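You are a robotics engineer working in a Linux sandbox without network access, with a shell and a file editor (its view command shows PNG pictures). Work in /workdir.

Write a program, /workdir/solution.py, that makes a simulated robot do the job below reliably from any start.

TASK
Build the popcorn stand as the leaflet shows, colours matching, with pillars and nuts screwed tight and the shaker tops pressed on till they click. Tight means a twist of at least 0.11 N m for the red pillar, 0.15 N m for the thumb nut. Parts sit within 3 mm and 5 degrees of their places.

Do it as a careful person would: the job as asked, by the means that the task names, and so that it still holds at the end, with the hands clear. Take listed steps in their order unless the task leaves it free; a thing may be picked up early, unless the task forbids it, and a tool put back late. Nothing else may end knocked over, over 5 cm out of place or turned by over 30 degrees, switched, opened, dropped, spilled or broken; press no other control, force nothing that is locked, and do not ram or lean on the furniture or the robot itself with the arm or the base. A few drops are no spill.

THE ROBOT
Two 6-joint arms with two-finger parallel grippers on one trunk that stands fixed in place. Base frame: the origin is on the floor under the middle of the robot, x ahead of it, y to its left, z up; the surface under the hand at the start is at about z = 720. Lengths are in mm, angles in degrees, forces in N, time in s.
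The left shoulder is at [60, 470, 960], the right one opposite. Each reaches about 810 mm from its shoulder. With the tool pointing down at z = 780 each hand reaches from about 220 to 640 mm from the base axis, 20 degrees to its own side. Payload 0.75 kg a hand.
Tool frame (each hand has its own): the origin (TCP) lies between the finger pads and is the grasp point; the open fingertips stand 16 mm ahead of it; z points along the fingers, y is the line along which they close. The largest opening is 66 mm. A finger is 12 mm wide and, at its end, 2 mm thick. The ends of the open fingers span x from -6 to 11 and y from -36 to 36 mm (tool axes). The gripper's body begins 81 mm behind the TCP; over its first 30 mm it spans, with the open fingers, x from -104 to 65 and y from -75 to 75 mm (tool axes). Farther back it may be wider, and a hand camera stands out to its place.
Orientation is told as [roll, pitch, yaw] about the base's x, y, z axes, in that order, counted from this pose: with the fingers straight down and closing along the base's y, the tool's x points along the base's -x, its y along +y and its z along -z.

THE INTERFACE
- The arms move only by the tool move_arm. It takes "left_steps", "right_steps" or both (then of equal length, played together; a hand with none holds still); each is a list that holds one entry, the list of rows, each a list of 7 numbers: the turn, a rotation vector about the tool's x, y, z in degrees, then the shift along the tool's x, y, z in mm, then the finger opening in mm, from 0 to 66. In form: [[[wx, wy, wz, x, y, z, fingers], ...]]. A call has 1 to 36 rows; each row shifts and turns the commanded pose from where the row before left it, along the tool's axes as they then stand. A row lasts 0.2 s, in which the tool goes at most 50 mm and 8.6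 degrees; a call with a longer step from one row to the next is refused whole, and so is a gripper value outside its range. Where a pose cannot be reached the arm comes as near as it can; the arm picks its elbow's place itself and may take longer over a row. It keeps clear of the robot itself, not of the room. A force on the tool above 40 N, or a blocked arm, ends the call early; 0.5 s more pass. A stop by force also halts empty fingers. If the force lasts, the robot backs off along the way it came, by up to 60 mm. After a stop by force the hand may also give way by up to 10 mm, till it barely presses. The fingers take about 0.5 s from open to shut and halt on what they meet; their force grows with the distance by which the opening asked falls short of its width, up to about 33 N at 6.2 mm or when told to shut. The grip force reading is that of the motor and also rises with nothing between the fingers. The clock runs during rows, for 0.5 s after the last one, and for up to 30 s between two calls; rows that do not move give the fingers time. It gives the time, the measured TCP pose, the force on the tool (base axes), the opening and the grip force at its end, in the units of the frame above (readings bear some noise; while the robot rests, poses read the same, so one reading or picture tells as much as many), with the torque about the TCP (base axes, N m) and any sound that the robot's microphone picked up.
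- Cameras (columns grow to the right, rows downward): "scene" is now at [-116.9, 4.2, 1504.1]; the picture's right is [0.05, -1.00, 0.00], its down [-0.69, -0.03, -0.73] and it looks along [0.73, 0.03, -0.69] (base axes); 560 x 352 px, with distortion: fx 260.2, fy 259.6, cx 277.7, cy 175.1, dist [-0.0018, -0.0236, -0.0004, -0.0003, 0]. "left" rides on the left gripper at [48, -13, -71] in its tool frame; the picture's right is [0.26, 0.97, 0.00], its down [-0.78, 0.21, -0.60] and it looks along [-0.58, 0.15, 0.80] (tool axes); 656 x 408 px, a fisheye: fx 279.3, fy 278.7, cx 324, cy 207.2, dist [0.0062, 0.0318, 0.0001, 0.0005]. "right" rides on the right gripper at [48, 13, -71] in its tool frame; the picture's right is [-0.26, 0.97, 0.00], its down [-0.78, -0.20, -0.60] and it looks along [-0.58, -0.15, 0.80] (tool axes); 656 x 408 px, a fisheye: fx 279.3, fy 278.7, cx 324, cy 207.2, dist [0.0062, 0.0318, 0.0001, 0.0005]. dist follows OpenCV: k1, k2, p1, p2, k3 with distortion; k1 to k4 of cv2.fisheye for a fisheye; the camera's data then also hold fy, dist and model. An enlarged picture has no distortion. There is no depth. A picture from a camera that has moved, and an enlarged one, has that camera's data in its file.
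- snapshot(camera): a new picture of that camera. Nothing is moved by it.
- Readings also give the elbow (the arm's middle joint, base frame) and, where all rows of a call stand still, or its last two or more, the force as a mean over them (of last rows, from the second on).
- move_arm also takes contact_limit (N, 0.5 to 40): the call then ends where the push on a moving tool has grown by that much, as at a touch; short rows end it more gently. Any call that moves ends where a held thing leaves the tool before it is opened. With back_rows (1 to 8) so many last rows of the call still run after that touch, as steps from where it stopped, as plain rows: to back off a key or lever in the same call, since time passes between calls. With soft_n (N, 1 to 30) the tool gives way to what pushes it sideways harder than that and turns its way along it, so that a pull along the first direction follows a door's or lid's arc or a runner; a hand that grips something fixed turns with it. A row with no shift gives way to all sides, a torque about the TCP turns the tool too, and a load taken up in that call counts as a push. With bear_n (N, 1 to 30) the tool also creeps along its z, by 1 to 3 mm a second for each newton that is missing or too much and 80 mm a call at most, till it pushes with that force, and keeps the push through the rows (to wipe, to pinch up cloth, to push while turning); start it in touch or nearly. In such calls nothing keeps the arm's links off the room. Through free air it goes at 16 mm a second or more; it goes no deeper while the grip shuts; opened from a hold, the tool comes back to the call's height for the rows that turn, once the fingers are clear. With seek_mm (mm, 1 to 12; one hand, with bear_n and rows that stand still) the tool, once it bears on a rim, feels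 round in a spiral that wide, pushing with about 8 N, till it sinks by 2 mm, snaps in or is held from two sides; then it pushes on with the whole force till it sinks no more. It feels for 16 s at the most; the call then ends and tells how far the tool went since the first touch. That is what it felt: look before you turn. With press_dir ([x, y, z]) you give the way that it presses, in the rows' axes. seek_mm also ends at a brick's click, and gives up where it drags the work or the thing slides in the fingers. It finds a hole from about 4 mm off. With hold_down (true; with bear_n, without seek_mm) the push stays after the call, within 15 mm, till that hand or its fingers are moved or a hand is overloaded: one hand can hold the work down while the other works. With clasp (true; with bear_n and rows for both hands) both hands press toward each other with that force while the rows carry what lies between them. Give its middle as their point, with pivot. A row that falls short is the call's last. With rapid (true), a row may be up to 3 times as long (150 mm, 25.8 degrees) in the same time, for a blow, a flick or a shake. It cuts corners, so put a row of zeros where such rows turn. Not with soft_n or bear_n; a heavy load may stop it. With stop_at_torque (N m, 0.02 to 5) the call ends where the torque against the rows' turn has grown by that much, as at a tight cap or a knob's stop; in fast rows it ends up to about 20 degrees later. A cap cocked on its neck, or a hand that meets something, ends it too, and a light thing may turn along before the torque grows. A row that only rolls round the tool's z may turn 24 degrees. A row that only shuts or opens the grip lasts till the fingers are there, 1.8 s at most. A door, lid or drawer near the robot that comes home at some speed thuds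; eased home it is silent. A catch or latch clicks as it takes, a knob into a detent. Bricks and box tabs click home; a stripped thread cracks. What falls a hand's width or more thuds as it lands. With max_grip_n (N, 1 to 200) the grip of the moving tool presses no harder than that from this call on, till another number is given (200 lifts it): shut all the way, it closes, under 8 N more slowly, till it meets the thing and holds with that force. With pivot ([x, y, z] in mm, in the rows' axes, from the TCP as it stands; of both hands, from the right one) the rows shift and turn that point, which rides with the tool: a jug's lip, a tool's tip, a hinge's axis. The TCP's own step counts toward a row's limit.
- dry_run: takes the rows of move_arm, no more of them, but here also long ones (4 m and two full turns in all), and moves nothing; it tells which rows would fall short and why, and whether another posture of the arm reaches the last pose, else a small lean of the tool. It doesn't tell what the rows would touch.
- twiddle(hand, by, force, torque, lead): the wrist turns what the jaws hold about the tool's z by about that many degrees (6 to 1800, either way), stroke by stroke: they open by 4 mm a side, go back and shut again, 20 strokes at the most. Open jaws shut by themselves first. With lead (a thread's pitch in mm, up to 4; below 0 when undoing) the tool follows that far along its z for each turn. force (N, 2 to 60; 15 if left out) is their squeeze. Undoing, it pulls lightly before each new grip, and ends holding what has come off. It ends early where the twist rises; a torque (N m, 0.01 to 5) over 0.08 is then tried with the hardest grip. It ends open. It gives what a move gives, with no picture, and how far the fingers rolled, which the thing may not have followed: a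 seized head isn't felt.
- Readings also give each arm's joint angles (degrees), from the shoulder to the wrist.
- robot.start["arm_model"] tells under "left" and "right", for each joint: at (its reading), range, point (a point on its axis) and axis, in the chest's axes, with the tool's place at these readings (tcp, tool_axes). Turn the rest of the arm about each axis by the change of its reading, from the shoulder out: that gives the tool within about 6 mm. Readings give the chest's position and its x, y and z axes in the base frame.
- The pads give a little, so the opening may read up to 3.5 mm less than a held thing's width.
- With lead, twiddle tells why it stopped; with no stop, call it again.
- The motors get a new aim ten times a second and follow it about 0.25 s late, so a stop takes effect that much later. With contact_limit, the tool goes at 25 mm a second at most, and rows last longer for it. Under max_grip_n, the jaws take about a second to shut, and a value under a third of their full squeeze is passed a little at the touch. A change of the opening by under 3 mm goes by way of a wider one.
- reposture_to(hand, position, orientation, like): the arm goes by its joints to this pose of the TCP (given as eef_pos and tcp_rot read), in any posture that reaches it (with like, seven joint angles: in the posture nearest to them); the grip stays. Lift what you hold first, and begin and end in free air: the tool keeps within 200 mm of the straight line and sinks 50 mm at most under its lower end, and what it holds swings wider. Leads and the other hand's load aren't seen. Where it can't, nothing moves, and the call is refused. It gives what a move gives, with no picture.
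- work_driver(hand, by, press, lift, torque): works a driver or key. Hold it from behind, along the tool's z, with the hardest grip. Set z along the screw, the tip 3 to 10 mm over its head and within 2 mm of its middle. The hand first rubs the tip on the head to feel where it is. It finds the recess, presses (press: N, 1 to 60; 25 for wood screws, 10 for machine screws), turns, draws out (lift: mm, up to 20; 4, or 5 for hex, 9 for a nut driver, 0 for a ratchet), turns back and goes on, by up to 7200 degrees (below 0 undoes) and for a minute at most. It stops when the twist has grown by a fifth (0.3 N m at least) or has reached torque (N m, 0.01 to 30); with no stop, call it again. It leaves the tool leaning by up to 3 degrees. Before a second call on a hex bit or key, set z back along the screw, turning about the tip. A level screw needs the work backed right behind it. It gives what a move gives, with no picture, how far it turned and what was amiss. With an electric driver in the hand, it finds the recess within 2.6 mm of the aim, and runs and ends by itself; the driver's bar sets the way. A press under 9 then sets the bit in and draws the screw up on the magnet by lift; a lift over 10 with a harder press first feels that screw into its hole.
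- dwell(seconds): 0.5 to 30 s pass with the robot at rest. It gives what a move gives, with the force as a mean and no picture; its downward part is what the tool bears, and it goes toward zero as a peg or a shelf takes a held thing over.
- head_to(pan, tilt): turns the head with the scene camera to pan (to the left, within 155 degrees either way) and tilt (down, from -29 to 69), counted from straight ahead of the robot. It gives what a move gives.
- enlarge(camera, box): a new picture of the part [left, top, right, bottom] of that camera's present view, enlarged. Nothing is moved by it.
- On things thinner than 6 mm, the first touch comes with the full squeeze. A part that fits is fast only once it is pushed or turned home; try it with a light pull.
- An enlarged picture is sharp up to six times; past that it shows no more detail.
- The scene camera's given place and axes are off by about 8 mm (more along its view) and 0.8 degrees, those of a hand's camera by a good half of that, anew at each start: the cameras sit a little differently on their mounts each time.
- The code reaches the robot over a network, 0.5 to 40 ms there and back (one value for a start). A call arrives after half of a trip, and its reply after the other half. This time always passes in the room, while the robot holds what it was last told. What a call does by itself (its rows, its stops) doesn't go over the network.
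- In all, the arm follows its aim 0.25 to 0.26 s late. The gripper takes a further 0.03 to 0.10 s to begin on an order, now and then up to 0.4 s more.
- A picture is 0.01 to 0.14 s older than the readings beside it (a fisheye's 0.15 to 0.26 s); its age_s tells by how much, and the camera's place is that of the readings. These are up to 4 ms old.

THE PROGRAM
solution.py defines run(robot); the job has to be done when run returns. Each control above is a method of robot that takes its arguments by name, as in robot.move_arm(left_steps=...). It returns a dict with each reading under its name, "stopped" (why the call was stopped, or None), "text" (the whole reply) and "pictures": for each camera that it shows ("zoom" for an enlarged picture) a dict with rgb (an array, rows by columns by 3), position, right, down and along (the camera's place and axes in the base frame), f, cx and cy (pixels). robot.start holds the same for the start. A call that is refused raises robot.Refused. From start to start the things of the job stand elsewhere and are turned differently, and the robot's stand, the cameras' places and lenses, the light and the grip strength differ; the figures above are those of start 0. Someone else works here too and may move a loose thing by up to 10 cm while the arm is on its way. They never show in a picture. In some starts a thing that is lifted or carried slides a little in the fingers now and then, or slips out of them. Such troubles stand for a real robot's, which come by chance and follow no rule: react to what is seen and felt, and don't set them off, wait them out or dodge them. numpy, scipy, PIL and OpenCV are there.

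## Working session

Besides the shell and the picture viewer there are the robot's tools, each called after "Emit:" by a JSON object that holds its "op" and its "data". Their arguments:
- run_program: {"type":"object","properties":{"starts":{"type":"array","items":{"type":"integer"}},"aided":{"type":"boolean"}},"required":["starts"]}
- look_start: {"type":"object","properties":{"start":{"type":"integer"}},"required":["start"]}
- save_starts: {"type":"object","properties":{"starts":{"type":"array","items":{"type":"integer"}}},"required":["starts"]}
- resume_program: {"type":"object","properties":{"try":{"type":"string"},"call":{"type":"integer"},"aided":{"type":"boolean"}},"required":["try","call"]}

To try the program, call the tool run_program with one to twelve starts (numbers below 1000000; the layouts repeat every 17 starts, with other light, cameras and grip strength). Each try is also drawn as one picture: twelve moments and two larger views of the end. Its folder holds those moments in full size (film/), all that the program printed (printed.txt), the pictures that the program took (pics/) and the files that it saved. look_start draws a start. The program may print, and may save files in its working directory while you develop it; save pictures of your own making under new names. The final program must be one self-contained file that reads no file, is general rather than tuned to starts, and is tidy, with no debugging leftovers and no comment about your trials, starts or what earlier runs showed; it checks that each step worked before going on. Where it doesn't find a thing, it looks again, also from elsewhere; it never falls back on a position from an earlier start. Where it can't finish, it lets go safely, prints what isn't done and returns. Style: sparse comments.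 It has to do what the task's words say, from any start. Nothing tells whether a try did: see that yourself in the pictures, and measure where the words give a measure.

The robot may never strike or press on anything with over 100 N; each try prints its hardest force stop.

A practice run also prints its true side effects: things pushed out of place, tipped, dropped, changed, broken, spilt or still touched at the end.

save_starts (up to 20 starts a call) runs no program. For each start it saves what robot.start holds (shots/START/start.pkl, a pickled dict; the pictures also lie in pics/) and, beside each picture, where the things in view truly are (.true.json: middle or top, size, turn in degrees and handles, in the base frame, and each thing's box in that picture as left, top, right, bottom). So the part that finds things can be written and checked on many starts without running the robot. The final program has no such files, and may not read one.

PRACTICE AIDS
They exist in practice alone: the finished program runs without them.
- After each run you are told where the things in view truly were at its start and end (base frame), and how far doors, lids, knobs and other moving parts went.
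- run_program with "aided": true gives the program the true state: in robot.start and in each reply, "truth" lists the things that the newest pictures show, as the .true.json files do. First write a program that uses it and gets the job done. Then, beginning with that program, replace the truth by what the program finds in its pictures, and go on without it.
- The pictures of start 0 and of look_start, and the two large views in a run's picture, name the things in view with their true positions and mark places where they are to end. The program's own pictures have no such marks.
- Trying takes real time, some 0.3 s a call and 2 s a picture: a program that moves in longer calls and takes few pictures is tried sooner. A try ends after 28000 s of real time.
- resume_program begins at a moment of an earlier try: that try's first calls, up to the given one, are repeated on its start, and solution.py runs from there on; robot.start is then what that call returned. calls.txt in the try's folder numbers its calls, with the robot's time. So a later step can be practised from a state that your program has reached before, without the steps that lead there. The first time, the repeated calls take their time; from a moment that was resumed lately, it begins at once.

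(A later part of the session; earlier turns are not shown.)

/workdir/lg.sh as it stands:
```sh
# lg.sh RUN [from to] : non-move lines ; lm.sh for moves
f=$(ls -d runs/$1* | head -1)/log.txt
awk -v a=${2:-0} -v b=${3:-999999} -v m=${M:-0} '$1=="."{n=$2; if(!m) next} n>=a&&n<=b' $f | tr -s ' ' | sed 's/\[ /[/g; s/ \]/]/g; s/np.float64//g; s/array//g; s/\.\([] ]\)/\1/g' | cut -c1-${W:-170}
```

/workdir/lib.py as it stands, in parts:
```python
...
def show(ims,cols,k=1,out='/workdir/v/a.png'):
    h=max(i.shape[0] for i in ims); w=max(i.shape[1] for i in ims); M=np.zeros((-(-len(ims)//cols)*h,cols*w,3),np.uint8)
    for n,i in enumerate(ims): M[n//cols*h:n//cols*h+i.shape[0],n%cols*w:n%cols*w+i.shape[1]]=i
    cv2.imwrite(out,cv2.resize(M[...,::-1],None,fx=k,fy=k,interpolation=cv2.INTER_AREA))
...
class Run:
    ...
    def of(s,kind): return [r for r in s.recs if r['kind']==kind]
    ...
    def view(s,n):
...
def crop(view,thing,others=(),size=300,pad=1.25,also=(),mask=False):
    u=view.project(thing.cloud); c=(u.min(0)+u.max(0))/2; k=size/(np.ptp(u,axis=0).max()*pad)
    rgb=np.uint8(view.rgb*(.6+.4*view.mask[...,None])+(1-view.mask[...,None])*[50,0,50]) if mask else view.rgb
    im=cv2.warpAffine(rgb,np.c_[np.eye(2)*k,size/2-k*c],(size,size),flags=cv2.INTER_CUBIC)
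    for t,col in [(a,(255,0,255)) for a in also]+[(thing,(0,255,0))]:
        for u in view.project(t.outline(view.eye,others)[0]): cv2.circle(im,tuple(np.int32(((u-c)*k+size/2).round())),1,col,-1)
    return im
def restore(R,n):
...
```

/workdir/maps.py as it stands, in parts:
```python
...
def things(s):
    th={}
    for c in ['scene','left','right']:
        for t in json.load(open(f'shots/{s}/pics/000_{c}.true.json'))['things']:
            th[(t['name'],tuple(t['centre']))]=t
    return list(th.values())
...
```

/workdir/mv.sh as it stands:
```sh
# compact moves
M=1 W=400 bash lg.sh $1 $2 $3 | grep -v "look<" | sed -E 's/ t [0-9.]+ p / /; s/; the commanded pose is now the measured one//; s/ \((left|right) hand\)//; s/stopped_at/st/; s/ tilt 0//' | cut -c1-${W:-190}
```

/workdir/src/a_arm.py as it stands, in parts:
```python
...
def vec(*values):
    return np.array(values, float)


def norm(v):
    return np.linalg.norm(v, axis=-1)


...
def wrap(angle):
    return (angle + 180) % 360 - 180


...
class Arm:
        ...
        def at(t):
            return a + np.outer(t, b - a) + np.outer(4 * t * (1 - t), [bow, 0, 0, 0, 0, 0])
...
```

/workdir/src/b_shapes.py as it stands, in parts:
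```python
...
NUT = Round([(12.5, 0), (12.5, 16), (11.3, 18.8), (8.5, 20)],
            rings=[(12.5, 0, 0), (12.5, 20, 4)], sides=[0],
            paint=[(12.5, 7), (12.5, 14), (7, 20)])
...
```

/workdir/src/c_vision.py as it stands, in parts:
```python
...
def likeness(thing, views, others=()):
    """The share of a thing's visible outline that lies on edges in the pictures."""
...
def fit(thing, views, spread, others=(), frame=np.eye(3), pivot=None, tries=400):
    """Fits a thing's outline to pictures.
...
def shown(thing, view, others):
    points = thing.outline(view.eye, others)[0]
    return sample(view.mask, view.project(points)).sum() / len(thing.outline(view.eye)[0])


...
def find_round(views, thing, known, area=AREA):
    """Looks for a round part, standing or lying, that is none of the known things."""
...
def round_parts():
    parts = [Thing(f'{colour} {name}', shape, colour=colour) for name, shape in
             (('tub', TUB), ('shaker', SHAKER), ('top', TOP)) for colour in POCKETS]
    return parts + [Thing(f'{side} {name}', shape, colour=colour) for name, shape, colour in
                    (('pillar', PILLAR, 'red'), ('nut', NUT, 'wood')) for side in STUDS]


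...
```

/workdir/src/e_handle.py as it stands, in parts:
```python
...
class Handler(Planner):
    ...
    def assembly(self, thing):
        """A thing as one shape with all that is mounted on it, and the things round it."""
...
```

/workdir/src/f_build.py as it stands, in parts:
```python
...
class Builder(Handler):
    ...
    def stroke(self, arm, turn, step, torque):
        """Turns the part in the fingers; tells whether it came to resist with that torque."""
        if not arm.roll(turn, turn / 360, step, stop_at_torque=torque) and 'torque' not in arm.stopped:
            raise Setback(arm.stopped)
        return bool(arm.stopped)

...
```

```bash
cd /workdir; python sm.py 040 | cut -c1-1400; tail -5 runs/040_start1009/log.txt | cut -c1-200; cat runs/040_start1009/printed.txt | tail; tail -3 runs/040_start1009/calls.txt
```

```text
== runs/040_start1005
get_bearings 0@0 | place_base 93@150 shift(red top) shift(red shaker) shift(blue top) drag | left pillar 222@339 T23.4 | right pillar 322@463 shift(right pillar) T23.4 | rack 444@624 | left nut 487@669 T22.5 | right nut 613@837 shift(right nut) F23.4 T22.5 | sign 784@1068 seat 0.86 (6 -0 1) a7.5 **849 the sign is not home and fast | sign 849@1139 | blue tub 859@1157 shift(blue tub) | yellow tub 939@1251 | red tub 984@1298 seat 0.45 (0 -1 0) a3.1 | blue shaker 1029@1343 shift(blue shaker) | yellow shaker 1099@1418 | red shaker 1136@1460 **1143 the red shaker is no longer where it was | red shaker 1143@1469 | blue top 1193@1528 | yellow top 1236@1573 | red top 1284@1617 | review 1329@1663 doubtful {'blue tub'} | blue tub 1340@1681 | retire 1343@1686 | END 1344 1691.2 2104
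== runs/040_start1006
get_bearings 0@0 ?89:right nut 0.19 e458 | place_base 89@141 shift(yellow top) shift(blue top) ?160:right nut 0.30 e998 drag | left pillar 184@306 shift(left pillar) T23.7 | right pillar 314@532 shift(right pillar) T23.7 | rack 451@763 seat 0.7 (1 -0 -1) a4.3 | left nut 502@834 F22.4 F22.4 F22.4 F22.4 T22.5 | right nut 738@1187 ?750:right nut 0.23 e652 ?750:right nut 0.23 e652 shift(right nut)! shift(sign) shift(right nut) shift(right nut) shift(right nut) shift(right nut) shift(right nut) **934 the right nut cannot be taken | right nut 937@1543 F22.5 F23.4 F22.5 T22.4 | sign 1129@1868 peck2 seat 0.92 (-4 0 0) a3.6 **1201 the sign is not home and fast | sign 1201@1970 | blue tub 1212@1993 seat 0.57 (-0 1 -1) a3.4 | yellow tub 1259@2061 | red tub 1307@2134 shift(red tub) | blue shaker 1386@2296 shift(blue shaker) **1405 the fingers did not get round the blue shaker | blue shaker 1408@2369 shift(blue shaker) | yellow shaker 1481@2497 | red shaker 1525@2563 shift(red shaker) ?1558:red top 0.43 e5 ?1562:red top 0.40 e14 | blue top 1608@2693 ?1615:red top 0.46 e5 | yellow top 1653@2759 | red top 1690@2815 **1700 a place is out of reach | red top 1703@2839 **1718 a place is out of reach | red top 1721@2880 | review 1770@2963 doubtful {'red shaker'} | red shaker 1781@2995 | retire 1785@3002 | END 1786 3008.8 4276
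== runs/040_start1008
get_bearings 0@0 | place_base 90@131 shift(left pillar) shift(right pillar) drag | left pillar 182@309 T23.5 | right pillar 284@481 T23.5 | rack 389@662 | left nut 436@728 F22.3 F22.2 F22.2 T22.2 | right nut 628@1041 shift(right nut) shift(right nut) T22.2 | sign 826@1393 seat 0.95 (5 -0 0) a2.1 **886 the sign is not home and fast | sign 886@1489 | blue tub 897@1512 shift(blue tub) | yellow tub 970@1637 | red tub 1019@1712 shift(red tub) seat 0.78 (-0 1 0) a3.1 | blue shaker 1093@1835 shift(blue shaker) shift(blue shaker) stop1139 **1139 stopped in row 9 (right hand): the held thing left the tool; the  | blue shaker 1143@1933 ?1153:blue shaker 0.46 e4 shift(blue shaker) | yellow shaker 1219@2072 shift(yellow shaker) | red shaker 1286@2181 | blue top 1326@2249 | yellow top 1371@2333 shift(yellow top) | red top 1450@2480 shift(red top) | review 1519@2589 doubtful set() | retire 1528@2617 | END 1529 2625.8 3426
== runs/040_start1009
get_bearings 0@0
== runs/040_start1013
get_bearings 0@0 | place_base 87@129 shift(red top) **93 the red top is no longer where it was | place_base 93@179 shift(right nut) shift(red top) drag drag | left pillar 252@430 T23.8 | right pillar 361@607 shift(right pillar) T23.8 | rack 500@834 | left nut 540@892 F22.4 F22.4 F22.4 F22.4 F22.4 T22.4 | right nut 799@1277 F22.4 stop942 **942 stopped in row 9 (right hand): the held thing left the tool; the c | right nut 946@1534 drag ?983:base 0.40 e6 ?989:base 0.61 e29 ?992:base 0.21 e33 ?1004:base 0.59 e61 **1064 the base is nowhere to be seen | right nut 1067@2144 ?1076:base 0.25 e158 ?1088:base 0.58 e93 ?1091:base 0.56 e125 shift(yellow tub) drag **1134 the base is no longer where it was | right nut 1134@2323 ?1145:base 0.37 e6 ?1157:base 0.71 e123 ?1161:base 0.15 e125 ?1166:base 0.24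 e359 **1225 the base is nowhere to be seen | right nut 1228@2903 ?1235:base 0.45 e238 ?1247:base 0.44 e233 ?1252:base 0.21 e448 ?1256:base 0.22 e423 **1312 the base is nowhere to be seen | right nut 1312@3394 ?1320:base 0.49 e238 ?1332:base 0.43 e237 ?1336:base 0.23 e254 ?1340:base 0.23 e494 **1391 the base is nowhere to be seen | right nut 1391@3990 ?1398:base 0.40 e239 ?1410:base 0.43 e237 ?1415:base 0.24 e259 ?1419:base 0.30 e276 **1476 the base is nowhere to be seen | right nut 1476@4600 ?1483:base 0.13 e291 ?1495:base 0.40 e345 ?1499:base 0.00 e237 ?1502:base 0.24 e419 **1555 the base is 
== runs/040_start1016
get_bearings 0@0 ?91:blue top 0.49 e11 | place_base 91@145 shift(left nut) shift(blue shaker) **126 the blue shaker is no longer where it was | place_base 126@216 shift(right pillar) shift(right nut) shift(blue shaker) ?233:blue top 0.29 e11 **245 something near the blue shaker has been moved | place_base 256@429 drag drag | left pillar 332@548 peck2 T23.5 | right pillar 438@723 ?445:blue top 0.33 e10 T23.4 | rack 548@913 peck4 seat 0.89 (1 0 -0) a4.6 | left nut 634@1024 F22.4 T22.2 | right nut 777@1269 T22.4 | sign 904@1496 seat 0.96 (6 0 9) a4.1 seat 0.73 (-5 -1 0) a1.5 **969 the sign is not home and fast | sign 969@1592 | blue tub 979@1613 | yellow tub 1036@1700 | red tub 1081@1769 | blue shaker 1133@1846 | yellow shaker 1170@1904 shift(yellow shaker) shift(yellow shaker) | red shaker 1283@2099 shift(red shaker) | blue top 1362@2217 seat 0.94 (-0 -0 -0) a3.6 | yellow top 1405@2296 | red top 1456@2389 | review 1497@2471 doubtful set() | retire 1503@2491 | END 1504 2506.7 3262
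== runs/040_start1017
get_bearings 0@0 | place_base 94@142 shift(right nut) drag | left pillar 161@261 T23.5 | right pillar 264@439 shift(right pillar) T23.5 | rack 391@657 peck3 | left nut 460@748 T22.2 | right nut 594@975 F23.8 F22.2 F22.2 T23.8 | sign 791@1298 seat 0.72 (5 1 0) a0.5 **858 the sign is not home and fast | sign 858@1399 | blue tub 869@1422 shift(blue tub) | yellow tub 947@1551 | red tub 1004@1631 | blue shaker 1047@1692 shift(blue shaker) | yellow shaker 1114@1802 | red shaker 1153@1866 | blue top 1193@1929 | yellow top 1231@1987 | red top 1275@2054 | review 1314@2108 doubtful set() | retire 1324@2133 | END 1325 2142.5 2787
== runs/040_start1018
get_bearings 0@0 ?88:blue tub 0.67 e18 ?88:yellow tub 0.84 e16 ?88:red tub 0.53 e15 ?88:blue shaker 0.88 e18 | place_base 88@132 shift(red top) shift(left nut) shift(right nut) **159 the right nut is no longer where it was | place_base 159@250 ?175:blue tub 0.90 e18 ?175:yellow tub 0.83 e17 ?175:red tub 0.94 e15 ?175:blue shaker 0.88 e17 shift(right nut) drag | left pillar 245@344 T23.5 | right pillar 344@475 shift(right pillar) T23.5 | rack 474@637 | left nut 525@688 ?537:blue tub 0.95 e18 ?537:yellow tub 0.82 e18 ?537:red tub 0.83 e16 ?537:blue shaker 0.88 e17 drag drag drag **645 the stand is no longer where it was | left nut 657@838 T22.8 | right nut 794@1013 ?798:right nut 0.77 e14 ?798:yellow top 0.80 e14 ?802:yellow shaker 0.74 e18 peck30 **1113 the right nut does not go into its place | right nut 1124@1266 F23.1 F22.4 T22.4 | sign 1305@1484 **1327 the stand is no longer where it was | sign 1338@1529 **1348 the sign cannot be reached | sign 1348@1547 **1359 the sign cannot be reached | sign 1359@1563 **1370 the sign cannot be reached | sign 1370@1579 **1380 the sign cannot be reached | sign 1380@1593 **1391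 the sign cannot be reached | sign 1391@1609 **1401 the sign cannot be reached | sign 1401@1624 **1411 the sign cannot be reached | sign 1411@1639 **1423 the sign cannot be reached | sign 1423@1655 **1433 the sign cannot be reached | END 1433 1669.6 2037
== runs/040_start1019
get_bearings 0@0 ?92:blue tub 0.48 e1 | place_base 92@145 shift(red shaker) **98 the red shaker is no longer where it was | place_base 98@180 shift(right nut) shift(red shaker) drag | left pillar 215@389 T23.5 | right pillar 319@569 shift(right pillar) shift(right pillar) T23.5 | rack 480@851 | left nut 530@922 F22.3 F22.4 F22.3 F22.3 F22.3 F22.3 | right nut 770@1292 F22.3 F22.3 F23.0 F23.5 T22.3 | sign 977@1632 seat 0.77 (3 1 -0) a1.2 | blue tub 1035@1726 shift(blue tub) | yellow tub 1118@1868 | red tub 1165@1941 | blue shaker 1210@2010 | yellow shaker 1251@2070 | red shaker 1289@2131 | blue top 1334@2195 | yellow top 1384@2286 shift(yellow top) | red top 1459@2444 | review 1507@2517 doubtful set() | retire 1513@2537 | END 1514 2545.8 3350
  spot 92 yellow top 0.91 [653.1 -78.4 728. ] tilt 0 ERR [ 3.1 -1.4 -0. ] tilt 0
  spot 92 red top 0.83 [ 346.  -244.2  727.6] tilt 0 ERR [ 2.  -0.2 -0.4] tilt 0
  spot 92 left pillar 0.91 [644.5 131.9 751. ] tilt 1 ERR [ 4.5 -1.1 -0. ] tilt 0
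  spot 92 right pillar 0.84 [482.3 175.3 760. ] tilt 1 ERR [ 4.3 -0.7  0. ] tilt 0
  spot 92 left nut 0.99 [422.5 460.2 729.9] tilt 0 ERR [ 5.5  0.2 -0.1] tilt 0
90 146.8 s enlarge
91 146.8 s enlarge
92 146.9 s enlarge
```

```bash
cd /workdir
for r in 1005 1008; do sed -n '/^2[3-5][0-9] /p' runs/040_start$r/calls.txt | awk '{printf "%s %.1f %s; ", $1,$2-p,substr($4,1,4); p=$2}'; echo; done; export OMP_NUM_THREADS=1 OPENBLAS_NUM_THREADS=1; cat > t7.py <<'E'
from lib import *
import resource
R=Run('040_start1009')
s=R.of('spot')[-1]; v=R.view(s['views'][0])
known=s['known']+[s['found']]
t=time.time()
print(find_round([v],round_parts()[-1],known),time.time()-t, resource.getrusage(0).ru_maxrss/1e3)
E
timeout 300 python t7.py; ls -la --time-style=full-iso runs/040_start1009 runs/040_start1013 | cut -c24-; tail -1 runs/040_start1013/log.txt
```

```text
230 350.2 move; 231 0.7 move; 232 0.0 snap; 233 1.3 move; 234 1.3 move; 235 0.8 move; 236 0.7 move; 237 1.1 move; 238 2.3 move; 239 0.7 move; 240 0.0 snap; 241 5.0 move; 242 0.7 move; 243 0.0 snap; 244 1.4 move; 245 0.7 move; 246 0.0 snap; 247 1.1 move; 248 0.7 move; 249 0.7 move; 250 0.7 move; 251 0.8 move; 252 0.7 move; 253 4.5 move; 254 0.7 move; 255 1.2 move; 256 2.9 move; 257 0.7 move; 258 0.7 move; 259 0.0 snap; 
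230 388.9 move; 231 1.9 move; 232 3.3 move; 233 1.2 move; 234 1.0 move; 235 0.5 snap; 236 1.6 move; 237 1.5 move; 238 5.0 move; 239 1.2 move; 240 2.0 move; 241 3.4 move; 242 1.1 move; 243 1.1 move; 244 0.4 snap; 245 1.6 move; 246 1.1 move; 247 1.5 move; 248 6.1 move; 249 1.1 move; 250 1.5 move; 251 3.2 move; 252 1.1 move; 253 0.4 snap; 254 1.4 move; 255 1.6 move; 256 7.4 move; 257 1.0 move; 258 1.5 move; 259 3.3 move; 
(<lib.Thing object at 0x7f01aa228830>, np.float64(0.16062726448459252)) 14.898820400238037 227.116


ent    4096 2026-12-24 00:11:14.286701987 +0000 .
ent    4096 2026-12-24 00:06:05.458715856 +0000 ..
ent    1741 1970-01-01 00:00:00.000000000 +0000 calls.txt
ent    4096 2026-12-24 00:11:14.046701998 +0000 film
ent 1384397 1970-01-01 00:00:00.000000000 +0000 film.png
ent    8981 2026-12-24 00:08:48.782708522 +0000 log.txt
ent    4096 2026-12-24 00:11:00.842702591 +0000 pics
ent       0 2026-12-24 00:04:36.141296875 +0000 printed.txt
ent  147733 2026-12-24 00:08:48.782708522 +0000 rec.pkl
ent  100528 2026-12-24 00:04:35.565140735 +0000 solution.py
ent 1064031 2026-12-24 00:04:56.058718973 +0000 top15.png
ent 1099856 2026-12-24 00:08:27.970709456 +0000 top92.png



ent    4096 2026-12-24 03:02:08.710241472 +0000 .
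ent    4096 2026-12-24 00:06:05.458715856 +0000 ..
ent   37592 1970-01-01 00:00:00.000000000 +0000 calls.txt
ent    4096 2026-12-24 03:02:08.302241491 +0000 film
ent 1360849 1970-01-01 00:00:00.000000000 +0000 film.png
ent  230950 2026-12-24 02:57:08.562254952 +0000 log.txt
ent   36864 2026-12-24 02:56:39.298256266 +0000 pics
ent     700 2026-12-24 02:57:08.562254952 +0000 printed.txt
ent 5317251 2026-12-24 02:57:08.562254952 +0000 rec.pkl
ent  100528 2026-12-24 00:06:05.470255128 +0000 solution.py
ent 1355568 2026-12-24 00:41:07.766621444 +0000 top1004.png
ent 1355272 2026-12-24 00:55:53.730581656 +0000 top1088.png
ent 1356129 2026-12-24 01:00:16.070569875 +0000 top1130.png
ent 1356804 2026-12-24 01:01:44.162565919 +0000 top1157.png
ent 1356447 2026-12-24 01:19:26.758518199 +0000 top1247.png
ent 1355142 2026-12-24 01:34:06.930478671 +0000 top1332.png
ent 1355772 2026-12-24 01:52:44.066428502 +0000 top1410.png
ent 1357585 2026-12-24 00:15:32.898690373 +0000 top144.png
ent 1357323 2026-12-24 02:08:47.482385236 +0000 top1495.png
ent 1362606 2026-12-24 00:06:26.050714931 +0000 top15.png
ent 1356459 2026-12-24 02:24:54.874341791 +0000 top1574.png
ent 1356001 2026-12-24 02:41:32.962296968 +0000 top1653.png
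ent 1357809 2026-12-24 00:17:09.250686046 +0000 top190.png
ent 1359957 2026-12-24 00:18:13.710683151 +0000 top229.png
ent 1359660 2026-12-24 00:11:50.726700351 +0000 top87.png
ent 1355997 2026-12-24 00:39:31.134625784 +0000 top962.png
END 1714 6224.1 10262
```

```bash
cd /workdir; free -m; nproc; dmesg 2>/dev/null | tail -3; cat /sys/fs/cgroup/memory.events 2>/dev/null; cat /sys/fs/cgroup/memory.max /sys/fs/cgroup/memory.peak 2>/dev/null; for r in 1005 1006 1008 1016 1017 1018 1019; do echo -n "$r: "; awk '{d=$2-p; p=$2; if(d>14) printf "%s:%.0f ", $1,d}' runs/040_start$r/calls.txt; echo; grep -m2 "^STEP" runs/040_start$r/log.txt | tail -1; done; sed -n 1,3p runs/040_start1009/log.txt | cut -c1-150; ls --time-style=full-iso -l runs/040_start1006/top*.png | cut -c24-
```

```text
               total        used        free      shared  buff/cache   available
Mem:            3984         368        3416          13         437        3616
Swap:              0           0           0
2
1005: 16:15 
STEP 93 t 150.6 real 260 place_base
1006: 78:15 161:25 751:34 1312:27 1390:32 1708:14 
STEP 89 t 141.7 real 451 place_base
1008: 79:15 94:28 1148:16 
STEP 90 t 131.6 real 381 place_base
1016: 1175:14 1209:16 1457:19 1504:15 
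STEP 91 t 145.6 real 429 place_base
1017: 20:15 
STEP 94 t 142.3 real 250 place_base
1018: 16:15 89:20 
STEP 88 t 132.3 real 233 place_base
1019: 81:14 96:29 1041:15 
STEP 92 t 145.4 real 389 place_base
STEP 0 t 0 real 0 get_bearings
    . 2 l travel<park 12 t 3.7 p [ 251.1  429.7 1080.2] z [ 0.4 -0.3] q6 -12 F [ 4.5 -1.4  5.1] T [0.03 0.01 0.01] w 65.9 0.0  
    . 4 r travel<park 11 t 7.2 p [ 248.7 -428.8 1081.6] z [0.6 0.1] q6 12 F [5.5 2.4 1.9] T [ 0.07 -0.19 -0.01] w 65.9 0.1  
t 1330627 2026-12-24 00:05:40.002716999 +0000 runs/040_start1006/top15.png
t 1345356 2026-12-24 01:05:19.634556242 +0000 runs/040_start1006/top1574.png
t 1366185 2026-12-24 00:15:49.402689632 +0000 runs/040_start1006/top160.png
t 1363698 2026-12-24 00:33:16.798642595 +0000 runs/040_start1006/top750.png
t 1367305 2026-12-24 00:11:01.930702542 +0000 runs/040_start1006/top89.png
```

```bash
cd /workdir
bash mv.sh 040_start1013 915 1000 | grep -v "settle<\|travel<" | sed -E 's/z \[[^]]*\] //' | cut -c1-150
```

```text
  915 r roll<regrip 12 [334.4 -133.2 814.5] q6 -135 F [4.2 4.9 -1.8] T [-0.18 0.09 0.09] w 35.6 0.0 
 fit 917 <genexpr> right nut 0.70 d [-0.7 0.6 0.1] r [-0.1 0 -0] ERR [-5.3 3.4 0.7]
 fit 917 <genexpr> right nut 0.68 d [-1 0.8 -0.1] r [-0.1 -0 0] ERR [-5.6 3.6 0.4]
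  923 r fingers<regrip 2 [334.3 -133.2 815] q6 -134 F [1.3 2 -0.9] T [-0.04 0.14 0.03] w 23.5 21.9 
  924 r roll<stroke 20 [334.8 -133.4 815] q6 -130 F [0.7 -0.1 0.6] T [-0.17 0.04 -0.12] w 23.5 21.5 stopped in row 2: the torque grew by the amount as
  925 r let_go<regrip 1 [334.9 -133.3 815.1] q6 -131 F [-0.1 1 -4.4] T [0.01 0.1 -0.14] w 23.5 21.8 
  926 r fingers<let_go 2 [336.9 -131.1 815.5] q6 -131 F [2.5 3.6 -4.5] T [0.06 -0.01 -0.06] w 35.3 0.1 
  928 r roll<regrip 1 [337.4 -130.7 815.7] q6 -135 F [1.5 2 0.2] T [-0.18 0.1 0.01] w 35.3 0.0 
 fit 930 <genexpr> right nut 0.68 d [-2.8 -2 0.9] r [-0 0.1 -0] ERR [-4.4 2.4 1.4]
 fit 930 <genexpr> right nut 0.70 d [-3.3 -2 0.4] r [-0.1 0 -0] ERR [-4.9 2.3 0.9]
  933 r fingers<regrip 2 [334.8 -133.2 810.4] q6 -135 F [-4.2 -6.4 5] T [-0.02 -0.26 0.01] w 22.4 22.1 
  934 r roll<stroke 6 [335.4 -133.2 810.3] q6 -113 F [-1.7 -2 7.7] T [-0.25 -0.1 0.28] w 22.4 22.0 
 stroke test False 22.4
  935 r let_go<regrip 1 [335.4 -133.2 810.4] q6 -113 F [2.6 3 1.5] T [-0.07 -0.1 0.16] w 22.4 21.3 
  936 r fingers<let_go 2 [335.1 -132.7 810.6] q6 -113 F [0.5 -0.4 0.1] T [-0.02 -0.05 0.07] w 36.4 0.0 
  937 r roll<regrip 3 [334.4 -135 810.5] q6 -133 F [1 1.2 -3.6] T [0.24 -0.11 -0.04] w 36.4 0.1 
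 fit 939 <genexpr> right nut 0.78 d [-0.2 2.3 0.2] r [0.1 0 0] ERR [-4.8 2.3 0.7]
 fit 939 <genexpr> right nut 0.75 d [-0.2 2.5 0.1] r [-0.1 0 -0] ERR [-4.8 2.4 0.6]
  941 r fingers<regrip 2 [334.6 -132.8 815.3] q6 -134 F [2.1 0.6 -0.5] T [0.07 -0.18 0.01] w 24.1 22.6 
  942 r roll<stroke 20 [339.8 -138.1 815.5] q6 -43 F [-0.7 -1.2 -0.2] T [0.09 0.01 -0.06] w 0.0 15.5 stopped in row 9: the held thing left the tool {'
SETBACK 942 stopped in row 9: the held thing left the tool
  943 r let_go<recover 1 [339 -138.5 816.3] q6 -43 F [-0.4 -1.2 -4.5] T [0.09 -0.19 0.04] w 0.0 15.9 
  944 r fingers<let_go 2 [339.2 -137.9 817.2] q6 -43 F [3.2 4.6 -3.6] T [-0.19 0.06 0.05] w 12.0 0.0 
  946 r withdraw<recover 6 [337.9 -136.8 873.6] q6 -43 F [1.2 1 -5.1] T [0.08 -0.17 0.06] w 12.0 0.0 
STEP 946 t 1534.6 real 1975 mount right nut
 fit 950 spot base 0.91 d [2.6 12.9 -0.3] r [-0.4 0.9 -0.9] ERR [-6.7 1.6 -0.8] yaw -0.2
 spot 950 base 0.73 [307.3 -2.4 729.7] tilt 1 ERR [-6.7 1.6 -0.8] yaw -0.2
 fit 962 spot blue tub 0.93 d [0.2 -0.1 -0.2] r [0 0 0] ERR [-2.8 1.1 -2.3]
 spot 962 blue tub 0.93 [472.2 -188.9 769.7] tilt 1 ERR [-2.8 1.1 -2.3]
 fit 962 spot yellow tub 0.92 d [0.1 -0.1 -0.1] r [0 -0 0] ERR [-3.2 0.8 -1.6]
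 spot 962 yellow tub 0.92 [422.8 -295.2 770.4] tilt 1 ERR [-3.2 0.8 -1.6]
 fit 962 spot red tub 0.72 d [0.4 -0.2 -0.4] r [0.1 0 -0] ERR [-3.5 1.6 -1.1]
 spot 962 red tub 0.73 [759.3 -289.3 762.1] tilt 1 ERR [-3.7 1.7 -0.9]
 fit 962 spot blue shaker 0.86 d [0.1 -0 -0.1] r [-0 -0 -0] ERR [-1.3 1.1 -0.8]
 spot 962 blue shaker 0.86 [736.7 -482.9 752.2] tilt 3 ERR [-1.3 1.1 -0.8]
 fit 962 spot yellow shaker 0.83 d [0.3 -0.2 -0.2] r [0.1 -0.1 0] ERR [-2.8 0.8 -0.3]
 spot 962 yellow shaker 0.83 [604.2 -373.2 761.7] tilt 3 ERR [-2.8 0.8 -0.3]
 fit 962 spot red shaker 0.73 d [0.3 -0 -0.3] r [-0.1 -0.1 -0] ERR [-2.7 1.5 -1.8]
 spot 962 red shaker 0.73 [628.3 -174.5 760.2] tilt 2 ERR [-2.7 1.5 -1.8]
 fit 962 spot blue top 0.88 d [-1 -0 -0.3] r [2.7 3.4 -1.2] ERR [0.8 -1.8 -5.2] tilt 18
 spot 962 blue top 0.88 [561.8 -448.8 727.8] tilt 19 ERR [0.8 -1.8 -5.2] tilt 18
 fit 962 spot yellow top 0.93 d [2.7 -0.9 0] r [-0.1 0.1 0] ERR [-3.6 1.1 -0.6]
 spot 962 yellow top 0.93 [334.4 -366.9 727.4] tilt 2 ERR [-3.6 1.1 -0.6]
 fit 962 spot red top 0.96 d [-0.2 -2.1 -0.4] r [0.2 1.1 -0] ERR [-4 1.2 -0.8]
 spot 962 red top 0.96 [537 -290.8 736.2] tilt 2 ERR [-4 1.2 -0.8]
 drag left 5 of 5
 fit 966 grip base 0.88 d [-0.1 0.4 -0.2] r [0 0.1 0.1] ERR [-7 1.9 -0.7] yaw -0.2
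  967 l slide<grip 3 [252.6 -37 780] q6 108 F [0.9 -1.4 2.8] T [0.16 0 -0.02] w 66.1 0.0 
 fit 969 grip base 0.89 d [0.1 0.2 0.3] r [-0.2 -0 0.1] ERR [-7 2.2 -0.4] yaw -0.1
  970 l fingers<grip 2 [252.4 -36.2 777.4] q6 108 F [-2.4 4.2 2.6] T [-0.1 -0.12 0] w 50.1 0.0 
  971 l slide<grip 4 [253.6 -37.3 752.9] q6 108 F [-3.8 8.8 1.9] T [0.09 0.12 0.06] w 50.1 0.1 
  973 l fingers<grip 2 [253.3 -38.4 750.9] q6 108 F [-3.2 9.6 5.2] T [0.11 -0.01 0.08] w 27.2 22.0 
  974 l drag<place_base 4 [264.7 -66.9 750.4] q6 108 F [-7.1 18.1 3.8] T [-0.11 0.01 0.4] w 27.2 21.5 
  975 l drag<place_base 1 [264.9 -67.2 750.4] q6 109 F [1.3 -3 -3.7] T [0.23 0.17 0.53] w 27.2 22.4 
  976 l drag<place_base 1 [265 -67.7 750.4] q6 109 F [4.3 -11.9 0] T [0.41 0.16 0.8] w 27.2 22.1 
  977 l let_go<release 1 [264.8 -67.5 750.3] q6 110 F [-2.2 2.7 0.6] T [0.25 -0.12 0.72] w 27.2 21.8 
  978 l fingers<let_go 2 [265 -68 750.4] q6 114 F [0.2 0.4 -0.4] T [0.18 0.07 0.03] w 50.1 0.0 
  979 l withdraw<release 6 [264.6 -66.2 801.9] q6 114 F [1.9 -5.8 -4.6] T [-0.06 -0.03 -0.01] w 50.1 0.1 
 fit 983 spot base 0.40 d [0.2 -0.5 0.6] r [-0.4 1.1 -0.5] ERR [-6 1.4 -0.2] yaw 0.1
 spot 983 base 0.40 [320 -33.6 730.4] tilt 1 ERR [-6 1.4 -0.1] yaw 0.1
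 spot 989 base 0.61 [331.3 -64.9 731.3] tilt 1 ERR [5.3 -29.9 0.8] yaw -1.1
 fit 992 spot base 0.21 d [-3.8 -3.1 1.1] r [-0.3 2.6 -2.4] ERR [1.4 -33 1.9] yaw -3.5
 spot 992 base 0.21 [327.4 -68 732.4] tilt 4 ERR [1.4 -33 1.9] yaw -3.5
 fit 1004 spot blue tub 0.94 d [0.3 -0.1 -0.3] r [0 -0 0] ERR [-2.6 1 -2.6]
 spot 1004 blue tub 0.94 [472.4 -189 769.4] tilt 1 ERR [-2.6 1 -2.6]
 fit 1004 spot yellow tub 0.92 d [0.1 -0 -0.1] r [0.1 -0 0] ERR [-3.1 0.8 -1.7]
 spot 1004 yellow tub 0.92 [422.9 -295.2 770.3] tilt 1 ERR [-3.1 0.8 -1.7]
 fit 1004 spot red tub 0.72 d [0.2 -0 -0.2] r [0.1 0.1 -0] ERR [-3.5 1.7 -1.1]
 spot 1004 red tub 0.72 [759.5 -289.3 761.9] tilt 1 ERR [-3.5 1.7 -1.1]
 fit 1004 spot blue shaker 0.87 d [0 0.1 -0] r [0 0.1 -0] ERR [-1.3 1.2 -0.8]
 spot 1004 blue shaker 0.87 [736.7 -482.8 752.2] tilt 3 ERR [-1.3 1.2 -0.8]
 fit 1004 spot yellow shaker 0.82 d [0.2 -0.1 -0.2] r [-0.1 0.2 -0] ERR [-2.7 0.7 -0.5]
 spot 1004 yellow shaker 0.82 [604.3 -373.3 761.5] tilt 3 ERR [-2.7 0.7 -0.5]
 fit 1004 spot red shaker 0.75 d [0.3 -0.2 -0.4] r [-0.3 0.2 -0] ERR [-2.3 1.3 -2.1]
 spot 1004 red shaker 0.75 [628.7 -174.7 759.9] tilt 2 ERR [-2.3 1.3 -2.1]
 fit 1004 spot blue top 0.87 d [0.1 -0.1 -0.1] r [0.4 0.4 -0.8] ERR [0.9 -1.9 -5.3] tilt 18
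 spot 1004 blue top 0.87 [561.9 -448.9 727.7] tilt 20 ERR [0.9 -1.9 -5.3] tilt 18
 fit 1004 spot yellow top 0.92 d [0.3 -0.2 -0.3] r [-0 0.2 -0] ERR [-3.3 0.9 -0.9]
 spot 1004 yellow top 0.92 [334.7 -367.1 727.1] tilt 2 ERR [-3.3 0.9 -0.9]
 fit 1004 spot red top 0.96 d [0.2 -0 -0.4] r [0.2 0.8 -0] ERR [-3.8 1.2 -1.2]
 spot 1004 red top 0.96 [537.2 -290.8 735.8] tilt 3 ERR [-3.8 1.2 -1.2]
 spot 1004 base 0.59 [340.8 -96.6 732.8] tilt 1 ERR [14.8 -61.6 2.3] yaw -3.0
```

```bash
cd /workdir; python turn.py 040; for r in 040_start1013 040_start1019; do echo == $r; grep -B2 "stroke test" runs/$r/log.txt | tr -s ' ' | sed -E 's/ t [0-9.]+ p / /; s/; the commanded.*//; s/\[ /[/g; s/z \[[^]]*\]//' | grep -v "^--" | cut -c1-120 | grep -v "stroke test" | tail -n +5 | head -14; done
```

```text
040_start1005 F 32.6 lp +0 (+0) T0.24,0.20 | rp +0 (+0) T0.30,0.07 | ln +20 (-1) T0.28,0.26 | rn +27 (+0) T0.36,0.14
040_start1006 F 22.3 lp +0 (-1) T0.30,0.07 | rp +0 (-1) T0.24,0.19 | ln +18 (+0) T0.26,0.21 | rn +53 (+0) T0.39,0.23
040_start1008 F 33.5 lp +0 (+0) T0.30,0.04 | rp -1 (+0) T0.26,0.10 | ln +15 (-1) T0.28,0.20 | rn +25 (+0) T0.31,0.27
040_start1013 F 22.2 lp +0 (+0) T0.21,0.21 | rp +0 (+0) T0.25,0.17 | ln +43 (+0) T0.24,0.21 | rn +29 (+0) T0.28,0.19
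040_start1016 F 33.0 lp +1 (+0) T0.31,0.12 | rp +0 (+0) T0.24,0.24 | ln +23 (+0) T0.35,0.16 | rn +21 (+0) T0.32,0.09
040_start1017 F 31.8 lp +0 (+0) T0.35,0.08 | rp -1 (+0) T0.34,0.10 | ln +22 (+0) T0.32,0.16 | rn +46 (+0) T0.23,0.22
040_start1018 F 28.3 lp +14 (+0) T0.33,0.09 | rp +0 (+0) T0.24,0.07 | ln +24 (+0) T0.25,0.24
040_start1019 F 30.7 lp +1 (-1) T0.27,0.23 | rp +0 (+0) T0.28,0.24 | ln +33 (+0) T0.28,0.23 | rn +53 (-1) T0.27,0.26
== 040_start1013
 . 669 l fingers<regrip 2 [329.5 102. 810.3]  q6 -134 F [-3.8 4.9 4.4] T [-0.15 0.04 -0.07] w 22.4 21.6 
 . 670 l roll<stroke 6 [329.5 102. 810.2]  q6 -113 F [-3.1 2.4 5.3] T [-0.06 0.16 0.2 ] w 22.4 21.7 
 . 694 l fingers<regrip 2 [328.7 103.2 810. ]  q6 -135 F [-3.9 2.8 3.7] T [-0.2 -0.19 0.03] w 24.1 21.8 
 . 695 l roll<stroke 6 [327.5 101. 810. ]  q6 -113 F [-4.8 3. 5.3] T [-0.14 -0.04 0.24] w 22.4 22.0 
 . 720 l fingers<regrip 2 [328.9 103.3 809.9]  q6 -135 F [-0.2 0.6 12.2] T [0.33 0.18 -0.05] w 24.1 22.0 
 . 721 l roll<stroke 6 [327.8 101.1 810.1]  q6 -112 F [-3.8 4.8 8.1] T [0.15 0.03 0.13] w 22.4 22.0 
 . 745 l fingers<regrip 2 [328.1 103.1 809.9]  q6 -135 F [0.2 -1.6 9.4] T [0.04 0.08 -0.05] w 24.1 21.5 
 . 746 l roll<stroke 6 [328.4 103.6 810. ]  q6 -113 F [-2.7 3.2 7.5] T [-0.09 -0.09 0.21] w 22.4 22.0 
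 . 768 l fingers<regrip 2 [327.3 103. 810. ]  q6 -135 F [1.9 -3.5 9.6] T [0.19 0.21 -0.06] w 24.1 21.6 
 . 769 l roll<stroke 6 [326.1 101.6 809.9]  q6 -112 F [1.7 -4.2 9.1] T [0.28 0.13 0.14] w 22.4 21.9 
 . 791 l fingers<regrip 2 [324. 104.8 809.9]  q6 -135 F [-2.1 2.2 12.4] T [0.27 0.23 -0.06] w 24.1 21.5 
 . 792 l roll<stroke 6 [322.8 102.9 810.4]  q6 -113 F [-0.4 1.7 1.1] T [-0.03 -0.14 -0.03] w 22.4 22.1 stopped in row 6 
 . 933 r fingers<regrip 2 [334.8 -133.2 810.4]  q6 -135 F [-4.2 -6.4 5. ] T [-0.02 -0.26 0.01] w 22.4 22.1 
 . 934 r roll<stroke 6 [335.4 -133.2 810.3]  q6 -113 F [-1.7 -2. 7.7] T [-0.25 -0.1 0.28] w 22.4 22.0 
== 040_start1019
 . 654 l fingers<regrip 2 [330.1 94.9 809.7]  q6 -134 F [-1.6 2. 2.8] T [-0.11 -0.21 -0.08] w 23.1 31.1 
 . 655 l roll<stroke 6 [330.3 95.2 809.5]  q6 -113 F [-0.3 -0.9 3.8] T [0.08 0.07 0.28] w 22.3 30.9 
 . 678 l fingers<regrip 2 [329.3 96.6 809.6]  q6 -135 F [1.4 -2.2 6.4] T [0.02 0.2 -0.04] w 23.6 30.9 
 . 679 l roll<stroke 6 [330.4 97.9 809.6]  q6 -113 F [-2.4 4.2 3.1] T [-0.24 -0.23 0.21] w 22.4 30.8 
 . 702 l fingers<regrip 2 [328.1 96.1 809.6]  q6 -135 F [-1.7 2. 4.2] T [-0.16 0.07 -0.05] w 23.6 31.2 
 . 703 l roll<stroke 6 [327.6 95.5 809.4]  q6 -112 F [-0.2 -0.8 6.1] T [0.14 0.14 0.17] w 22.3 31.4 
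 . 722 l fingers<regrip 2 [327.5 95.7 809.5]  q6 -135 F [-1.3 2.3 5.8] T [0.14 0.12 -0.02] w 23.6 30.8 
 . 723 l roll<stroke 6 [326.5 94.6 809.3]  q6 -113 F [-2. -0.1 6.1] T [-0.04 -0.04 0.22] w 22.3 30.6 
 . 741 l fingers<regrip 2 [326.9 97.4 809.7]  q6 -135 F [-1.2 2.3 6.3] T [-0.23 -0.13 0.02] w 23.8 31.4 
 . 742 l roll<stroke 6 [326.6 96.7 809.6]  q6 -112 F [-3.4 4.4 2.8] T [-0.31 -0.03 0.23] w 22.3 30.4 
 . 763 l fingers<regrip 2 [325.6 96.6 809.5]  q6 -135 F [-1. 1.8 8.6] T [0.05 0.12 -0.01] w 23.6 31.1 
 . 764 l roll<stroke 6 [325.1 96.3 809.7]  q6 -112 F [-1.2 -0.3 6.6] T [0.03 0.06 0.14] w 22.3 31.4 
 . 893 r fingers<regrip 2 [330.7 -142. 810.1]  q6 -135 F [-4.1 -5. 1. ] T [0.29 -0.1 0.01] w 23.8 30.5 
 . 894 r roll<stroke 6 [330.8 -141.8 809.9]  q6 -113 F [-3.3 -5.7 4.1] T [-0.01 -0.15 0.26] w 22.3 30.8 
```

```bash
cd /workdir; export OMP_NUM_THREADS=1 OPENBLAS_NUM_THREADS=1; cat > tn.py <<'E'
"""tn.py RUN.. : true turn of the nuts stroke by stroke near the end"""
from lib import *
for a in sys.argv[1:]:
  for d in sorted(glob.glob('runs/%s*'%a)):
    R=Run(d[5:])
    for name in ('left nut','right nut'):
        st=[s['n'] for s in R.of('state') if s['step'][-1]==name]
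        if not st: continue
        nx=next((s['n'] for s in R.of('state') if s['n']>st[-1]),9999)
        ev=[r for r in R.recs if st[0]<r['n']<nx+60]
        mv=[m for m in ev if m['kind']=='move' and m['who'][:2]==['roll','stroke'] and m['n']<nx]
        if not mv: continue
        o=[];y0=None;last=None;tot=0;prev=None;pend='';hand=0
        for r in ev:
            if r['kind']=='move':
                if r['who'][0]=='roll' and r['who'][1] in('stroke','screw') and r['n']<nx:
                    dq=r['raw'][5]-prev; hand+=dq; pend+='%d:%.2f%s '%(dq,r['torque'][2],'D' if r['p'][2]<812.3 else '')
                if r['side']==name.split()[0]: prev=r['raw'][5]
            if r['kind']=='view':
                b=[t for t in r['truth'] if 'rack' in t['name']]; c=[t for t in r['truth'] if 'nut' in t['name'] and norm(vec(*t['centre'][:2])-mv[0]['p'][:2])<30]
                if b and c:
                    y=b[0]['yaw']-c[0]['yaw']
                    if r['n']>mv[0]['n'] and pend:
                        tot+=hand+wrap(y-last-hand); o.append('%s>%d'%(pend,tot-2160)); pend='';hand=0
                    last=y
        k=next((i for i,x in enumerate(o) if int(x.split('>')[1])>-30),0)
        print(d[-4:],name[0],' | '.join(o[k:]))
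E
python tn.py 040 039
```

```text
1005 l 268:0.08 >-5 | 16:-0.16 >12 | 15:-0.21D 1:0.26D 2:0.28D >20
1005 r 269:0.14 >-4 | 10:-0.02 >-3 | 23:0.10D >10 | 6:-0.15 >21 | 7:-0.04D 2:0.36D >27
1006 l 268:0.04 >-14 | 21:-0.10 >7 | 22:0.20D >14 | 6:-0.18 >2 | 22:0.21D >14 | 5:-0.25 >7 | 22:0.20D >15 | 5:-0.21 >9 | 22:0.19D >16 | 3:-0.19 >8 | 16:-0.20D 2:0.15D 3:0.15D 2:0.26D >19
1006 r 268:0.02 >-11 | 9:-0.05 >-7 | 23:0.14D >4 | 25:-0.15 >5 | 22:0.39D >19 | 4:-0.16 >19 | 22:0.21D >42 | 4:-0.24 >42 | 22:-0.02D 3:0.22D 2:0.23D 2:0.22D >53
1008 l 269:0.05 >-19 | 23:-0.17 >5 | 22:0.28D >6 | 3:-0.10 >-6 | 22:0.10D >7 | 3:-0.11 >0 | 22:0.20D >6 | 4:-0.16 >-4 | 22:0.00D 3:0.15D 3:0.16D 2:0.12D >15
1008 r 268:0.17 >-1 | 6:-0.16 >7 | 17:-0.09D 1:0.27D 3:0.31D >25
1013 l 268:0.16 >3 | 10:-0.16 >14 | 21:0.20D >34 | 18:-0.21 >34 | 21:0.24D >34 | 19:-0.18 >35 | 22:0.13D >35 | 3:-0.19 >35 | 22:0.21D >36 | 30:-0.16 >36 | 23:0.14D >36 | 5:-0.08 >36 | 21:-0.03D 3:0.21D 3:0.18D 3:0.17D >43
1013 r 267:0.19 >4 | 3:-0.12 >10 | 22:0.28D >29 | 91:-0.06 >29
1016 l 269:0.13 >-4 | 8:-0.18 >6 | 21:0.16D >26 | 6:-0.19 >18 | 21:-0.04D 2:0.35D >23
1016 r 268:0.09 >-5 | 14:-0.15 >12 | 17:-0.10D 2:0.32D >21
1017 l 269:0.16 >2 | 6:-0.23 >14 | 8:-0.13D 1:0.32D >22
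1017 r 269:0.15 >-7 | 19:-0.14 >3 | 22:0.21D >24 | 2:-0.32 >25 | 22:0.23D >48 | 3:-0.28 >48 | 22:0.22D >49 | 3:-0.18 >49 | 2:-0.18D 2:0.22D 3:0.15D 2:0.17D >46
1018 l 264:-0.16 >5 | 8:-0.15D 2:0.25D 3:0.23D 3:0.24D >24
1018 r 264:0.04 >-1898 | 269:0.08 >-1639 | 269:0.00 >-1370 | 269:0.04 >-1100 | 269:0.11 >-832 | 268:0.03 >-564 | 269:0.06 >-295
1019 l 268:0.03 >-7 | 14:-0.16 >7 | 21:0.28D >19 | 4:-0.20 >13 | 22:0.21D >22 | 4:-0.26 >14 | 22:0.17D >23 | 3:-0.25 >15 | 22:0.22D >24 | 6:-0.28 >18 | 22:0.23D >22 | 3:-0.20 >15 | 22:0.14D 4:0.18D 2:0.18D 2:0.22D >33
1019 r 269:0.01 >-14 | 24:-0.20 >12 | 22:0.26D >14 | 2:-0.14 >3 | 21:0.22D >14 | 17:-0.15 >12 | 23:0.02D >23 | 1:-0.08 >23 | 22:0.26D >45 | 8:-0.26 >45 | 7:-0.21D 2:0.26D 2:0.23D 2:0.27D >53
rt52 l 269:0.11 >-4 | 14:-0.20 >14 | 15:-0.14D 2:0.30D >21
rt52 r 268:0.08 >-2 | 10:-0.14 >9 | 18:-0.22 >19 | 4:-0.25D 0:0.33D >22
rt62 l 266:-0.17 >1 | 21:0.34D >23 | 8:-0.21D >21 | 13:-0.30D 0:0.35D >25
rt62 r 267:0.07 >-2 | 7:-0.04 >-3 | 23:0.13D >19 | 34:-0.21D >35 | 4:-0.22 >34 | 16:-0.22D 0:0.42D >34
art7 l 269:0.03 >-17 | 32:-0.10 >9 | 24:-0.07D >11 | 36:-0.05D >12 | 23:0.05D >15 | 4:-0.10D >15 | 22:0.32D >20 | 3:-0.09 >20 | 9:-0.05D 2:0.34D >27
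art7 r 268:0.08 >-15 | 44:-0.11 >11 | 22:0.15D >33 | 26:-0.06D >33 | 24:-0.07D >32 | 17:-0.05D 2:0.27D >33
```

```bash
cd /workdir; export OMP_NUM_THREADS=1 OPENBLAS_NUM_THREADS=1
cat > t7.py <<'E'
from lib import *
R=Run('040_start1013'); B=restore(R,950); ims=[]
f=[f for f in R.of('fit') if f['n']==983][0]; whole,known=B.assembly(B.things['base']); true=whole.at(f['found'].p,f['found'].R)
for s in R.of('spot'):
    if s['thing'].name=='base' and s['n'] in (983,989,1004):
        for v in s['views']:
            v=R.view(v); ims.append(crop(v,true,(),500,1.2)); print(s['n'],v.eye,likeness(true,[v]),fit(true,[v],(4,4,1.5,1,1,2),tries=150)[1],shown(true,v,()))
show(ims,2)
E
python t7.py
```

```text
983 [328.96 -37.34 999.77] 0.7484434753908623 0.8457328140040542 0.55069655
989 [ 336.91  -44.48 1109.35] 0.8791685602961293 0.8895177163835885 0.6329249
989 [ 401.12 -218.52 1046.17] 0.6834984397950844 0.8021908813788833 0.69544977
1004 [-118.62    1.89 1503.72] 0.6862468204771028 0.8733234592099082 0.9214324
```

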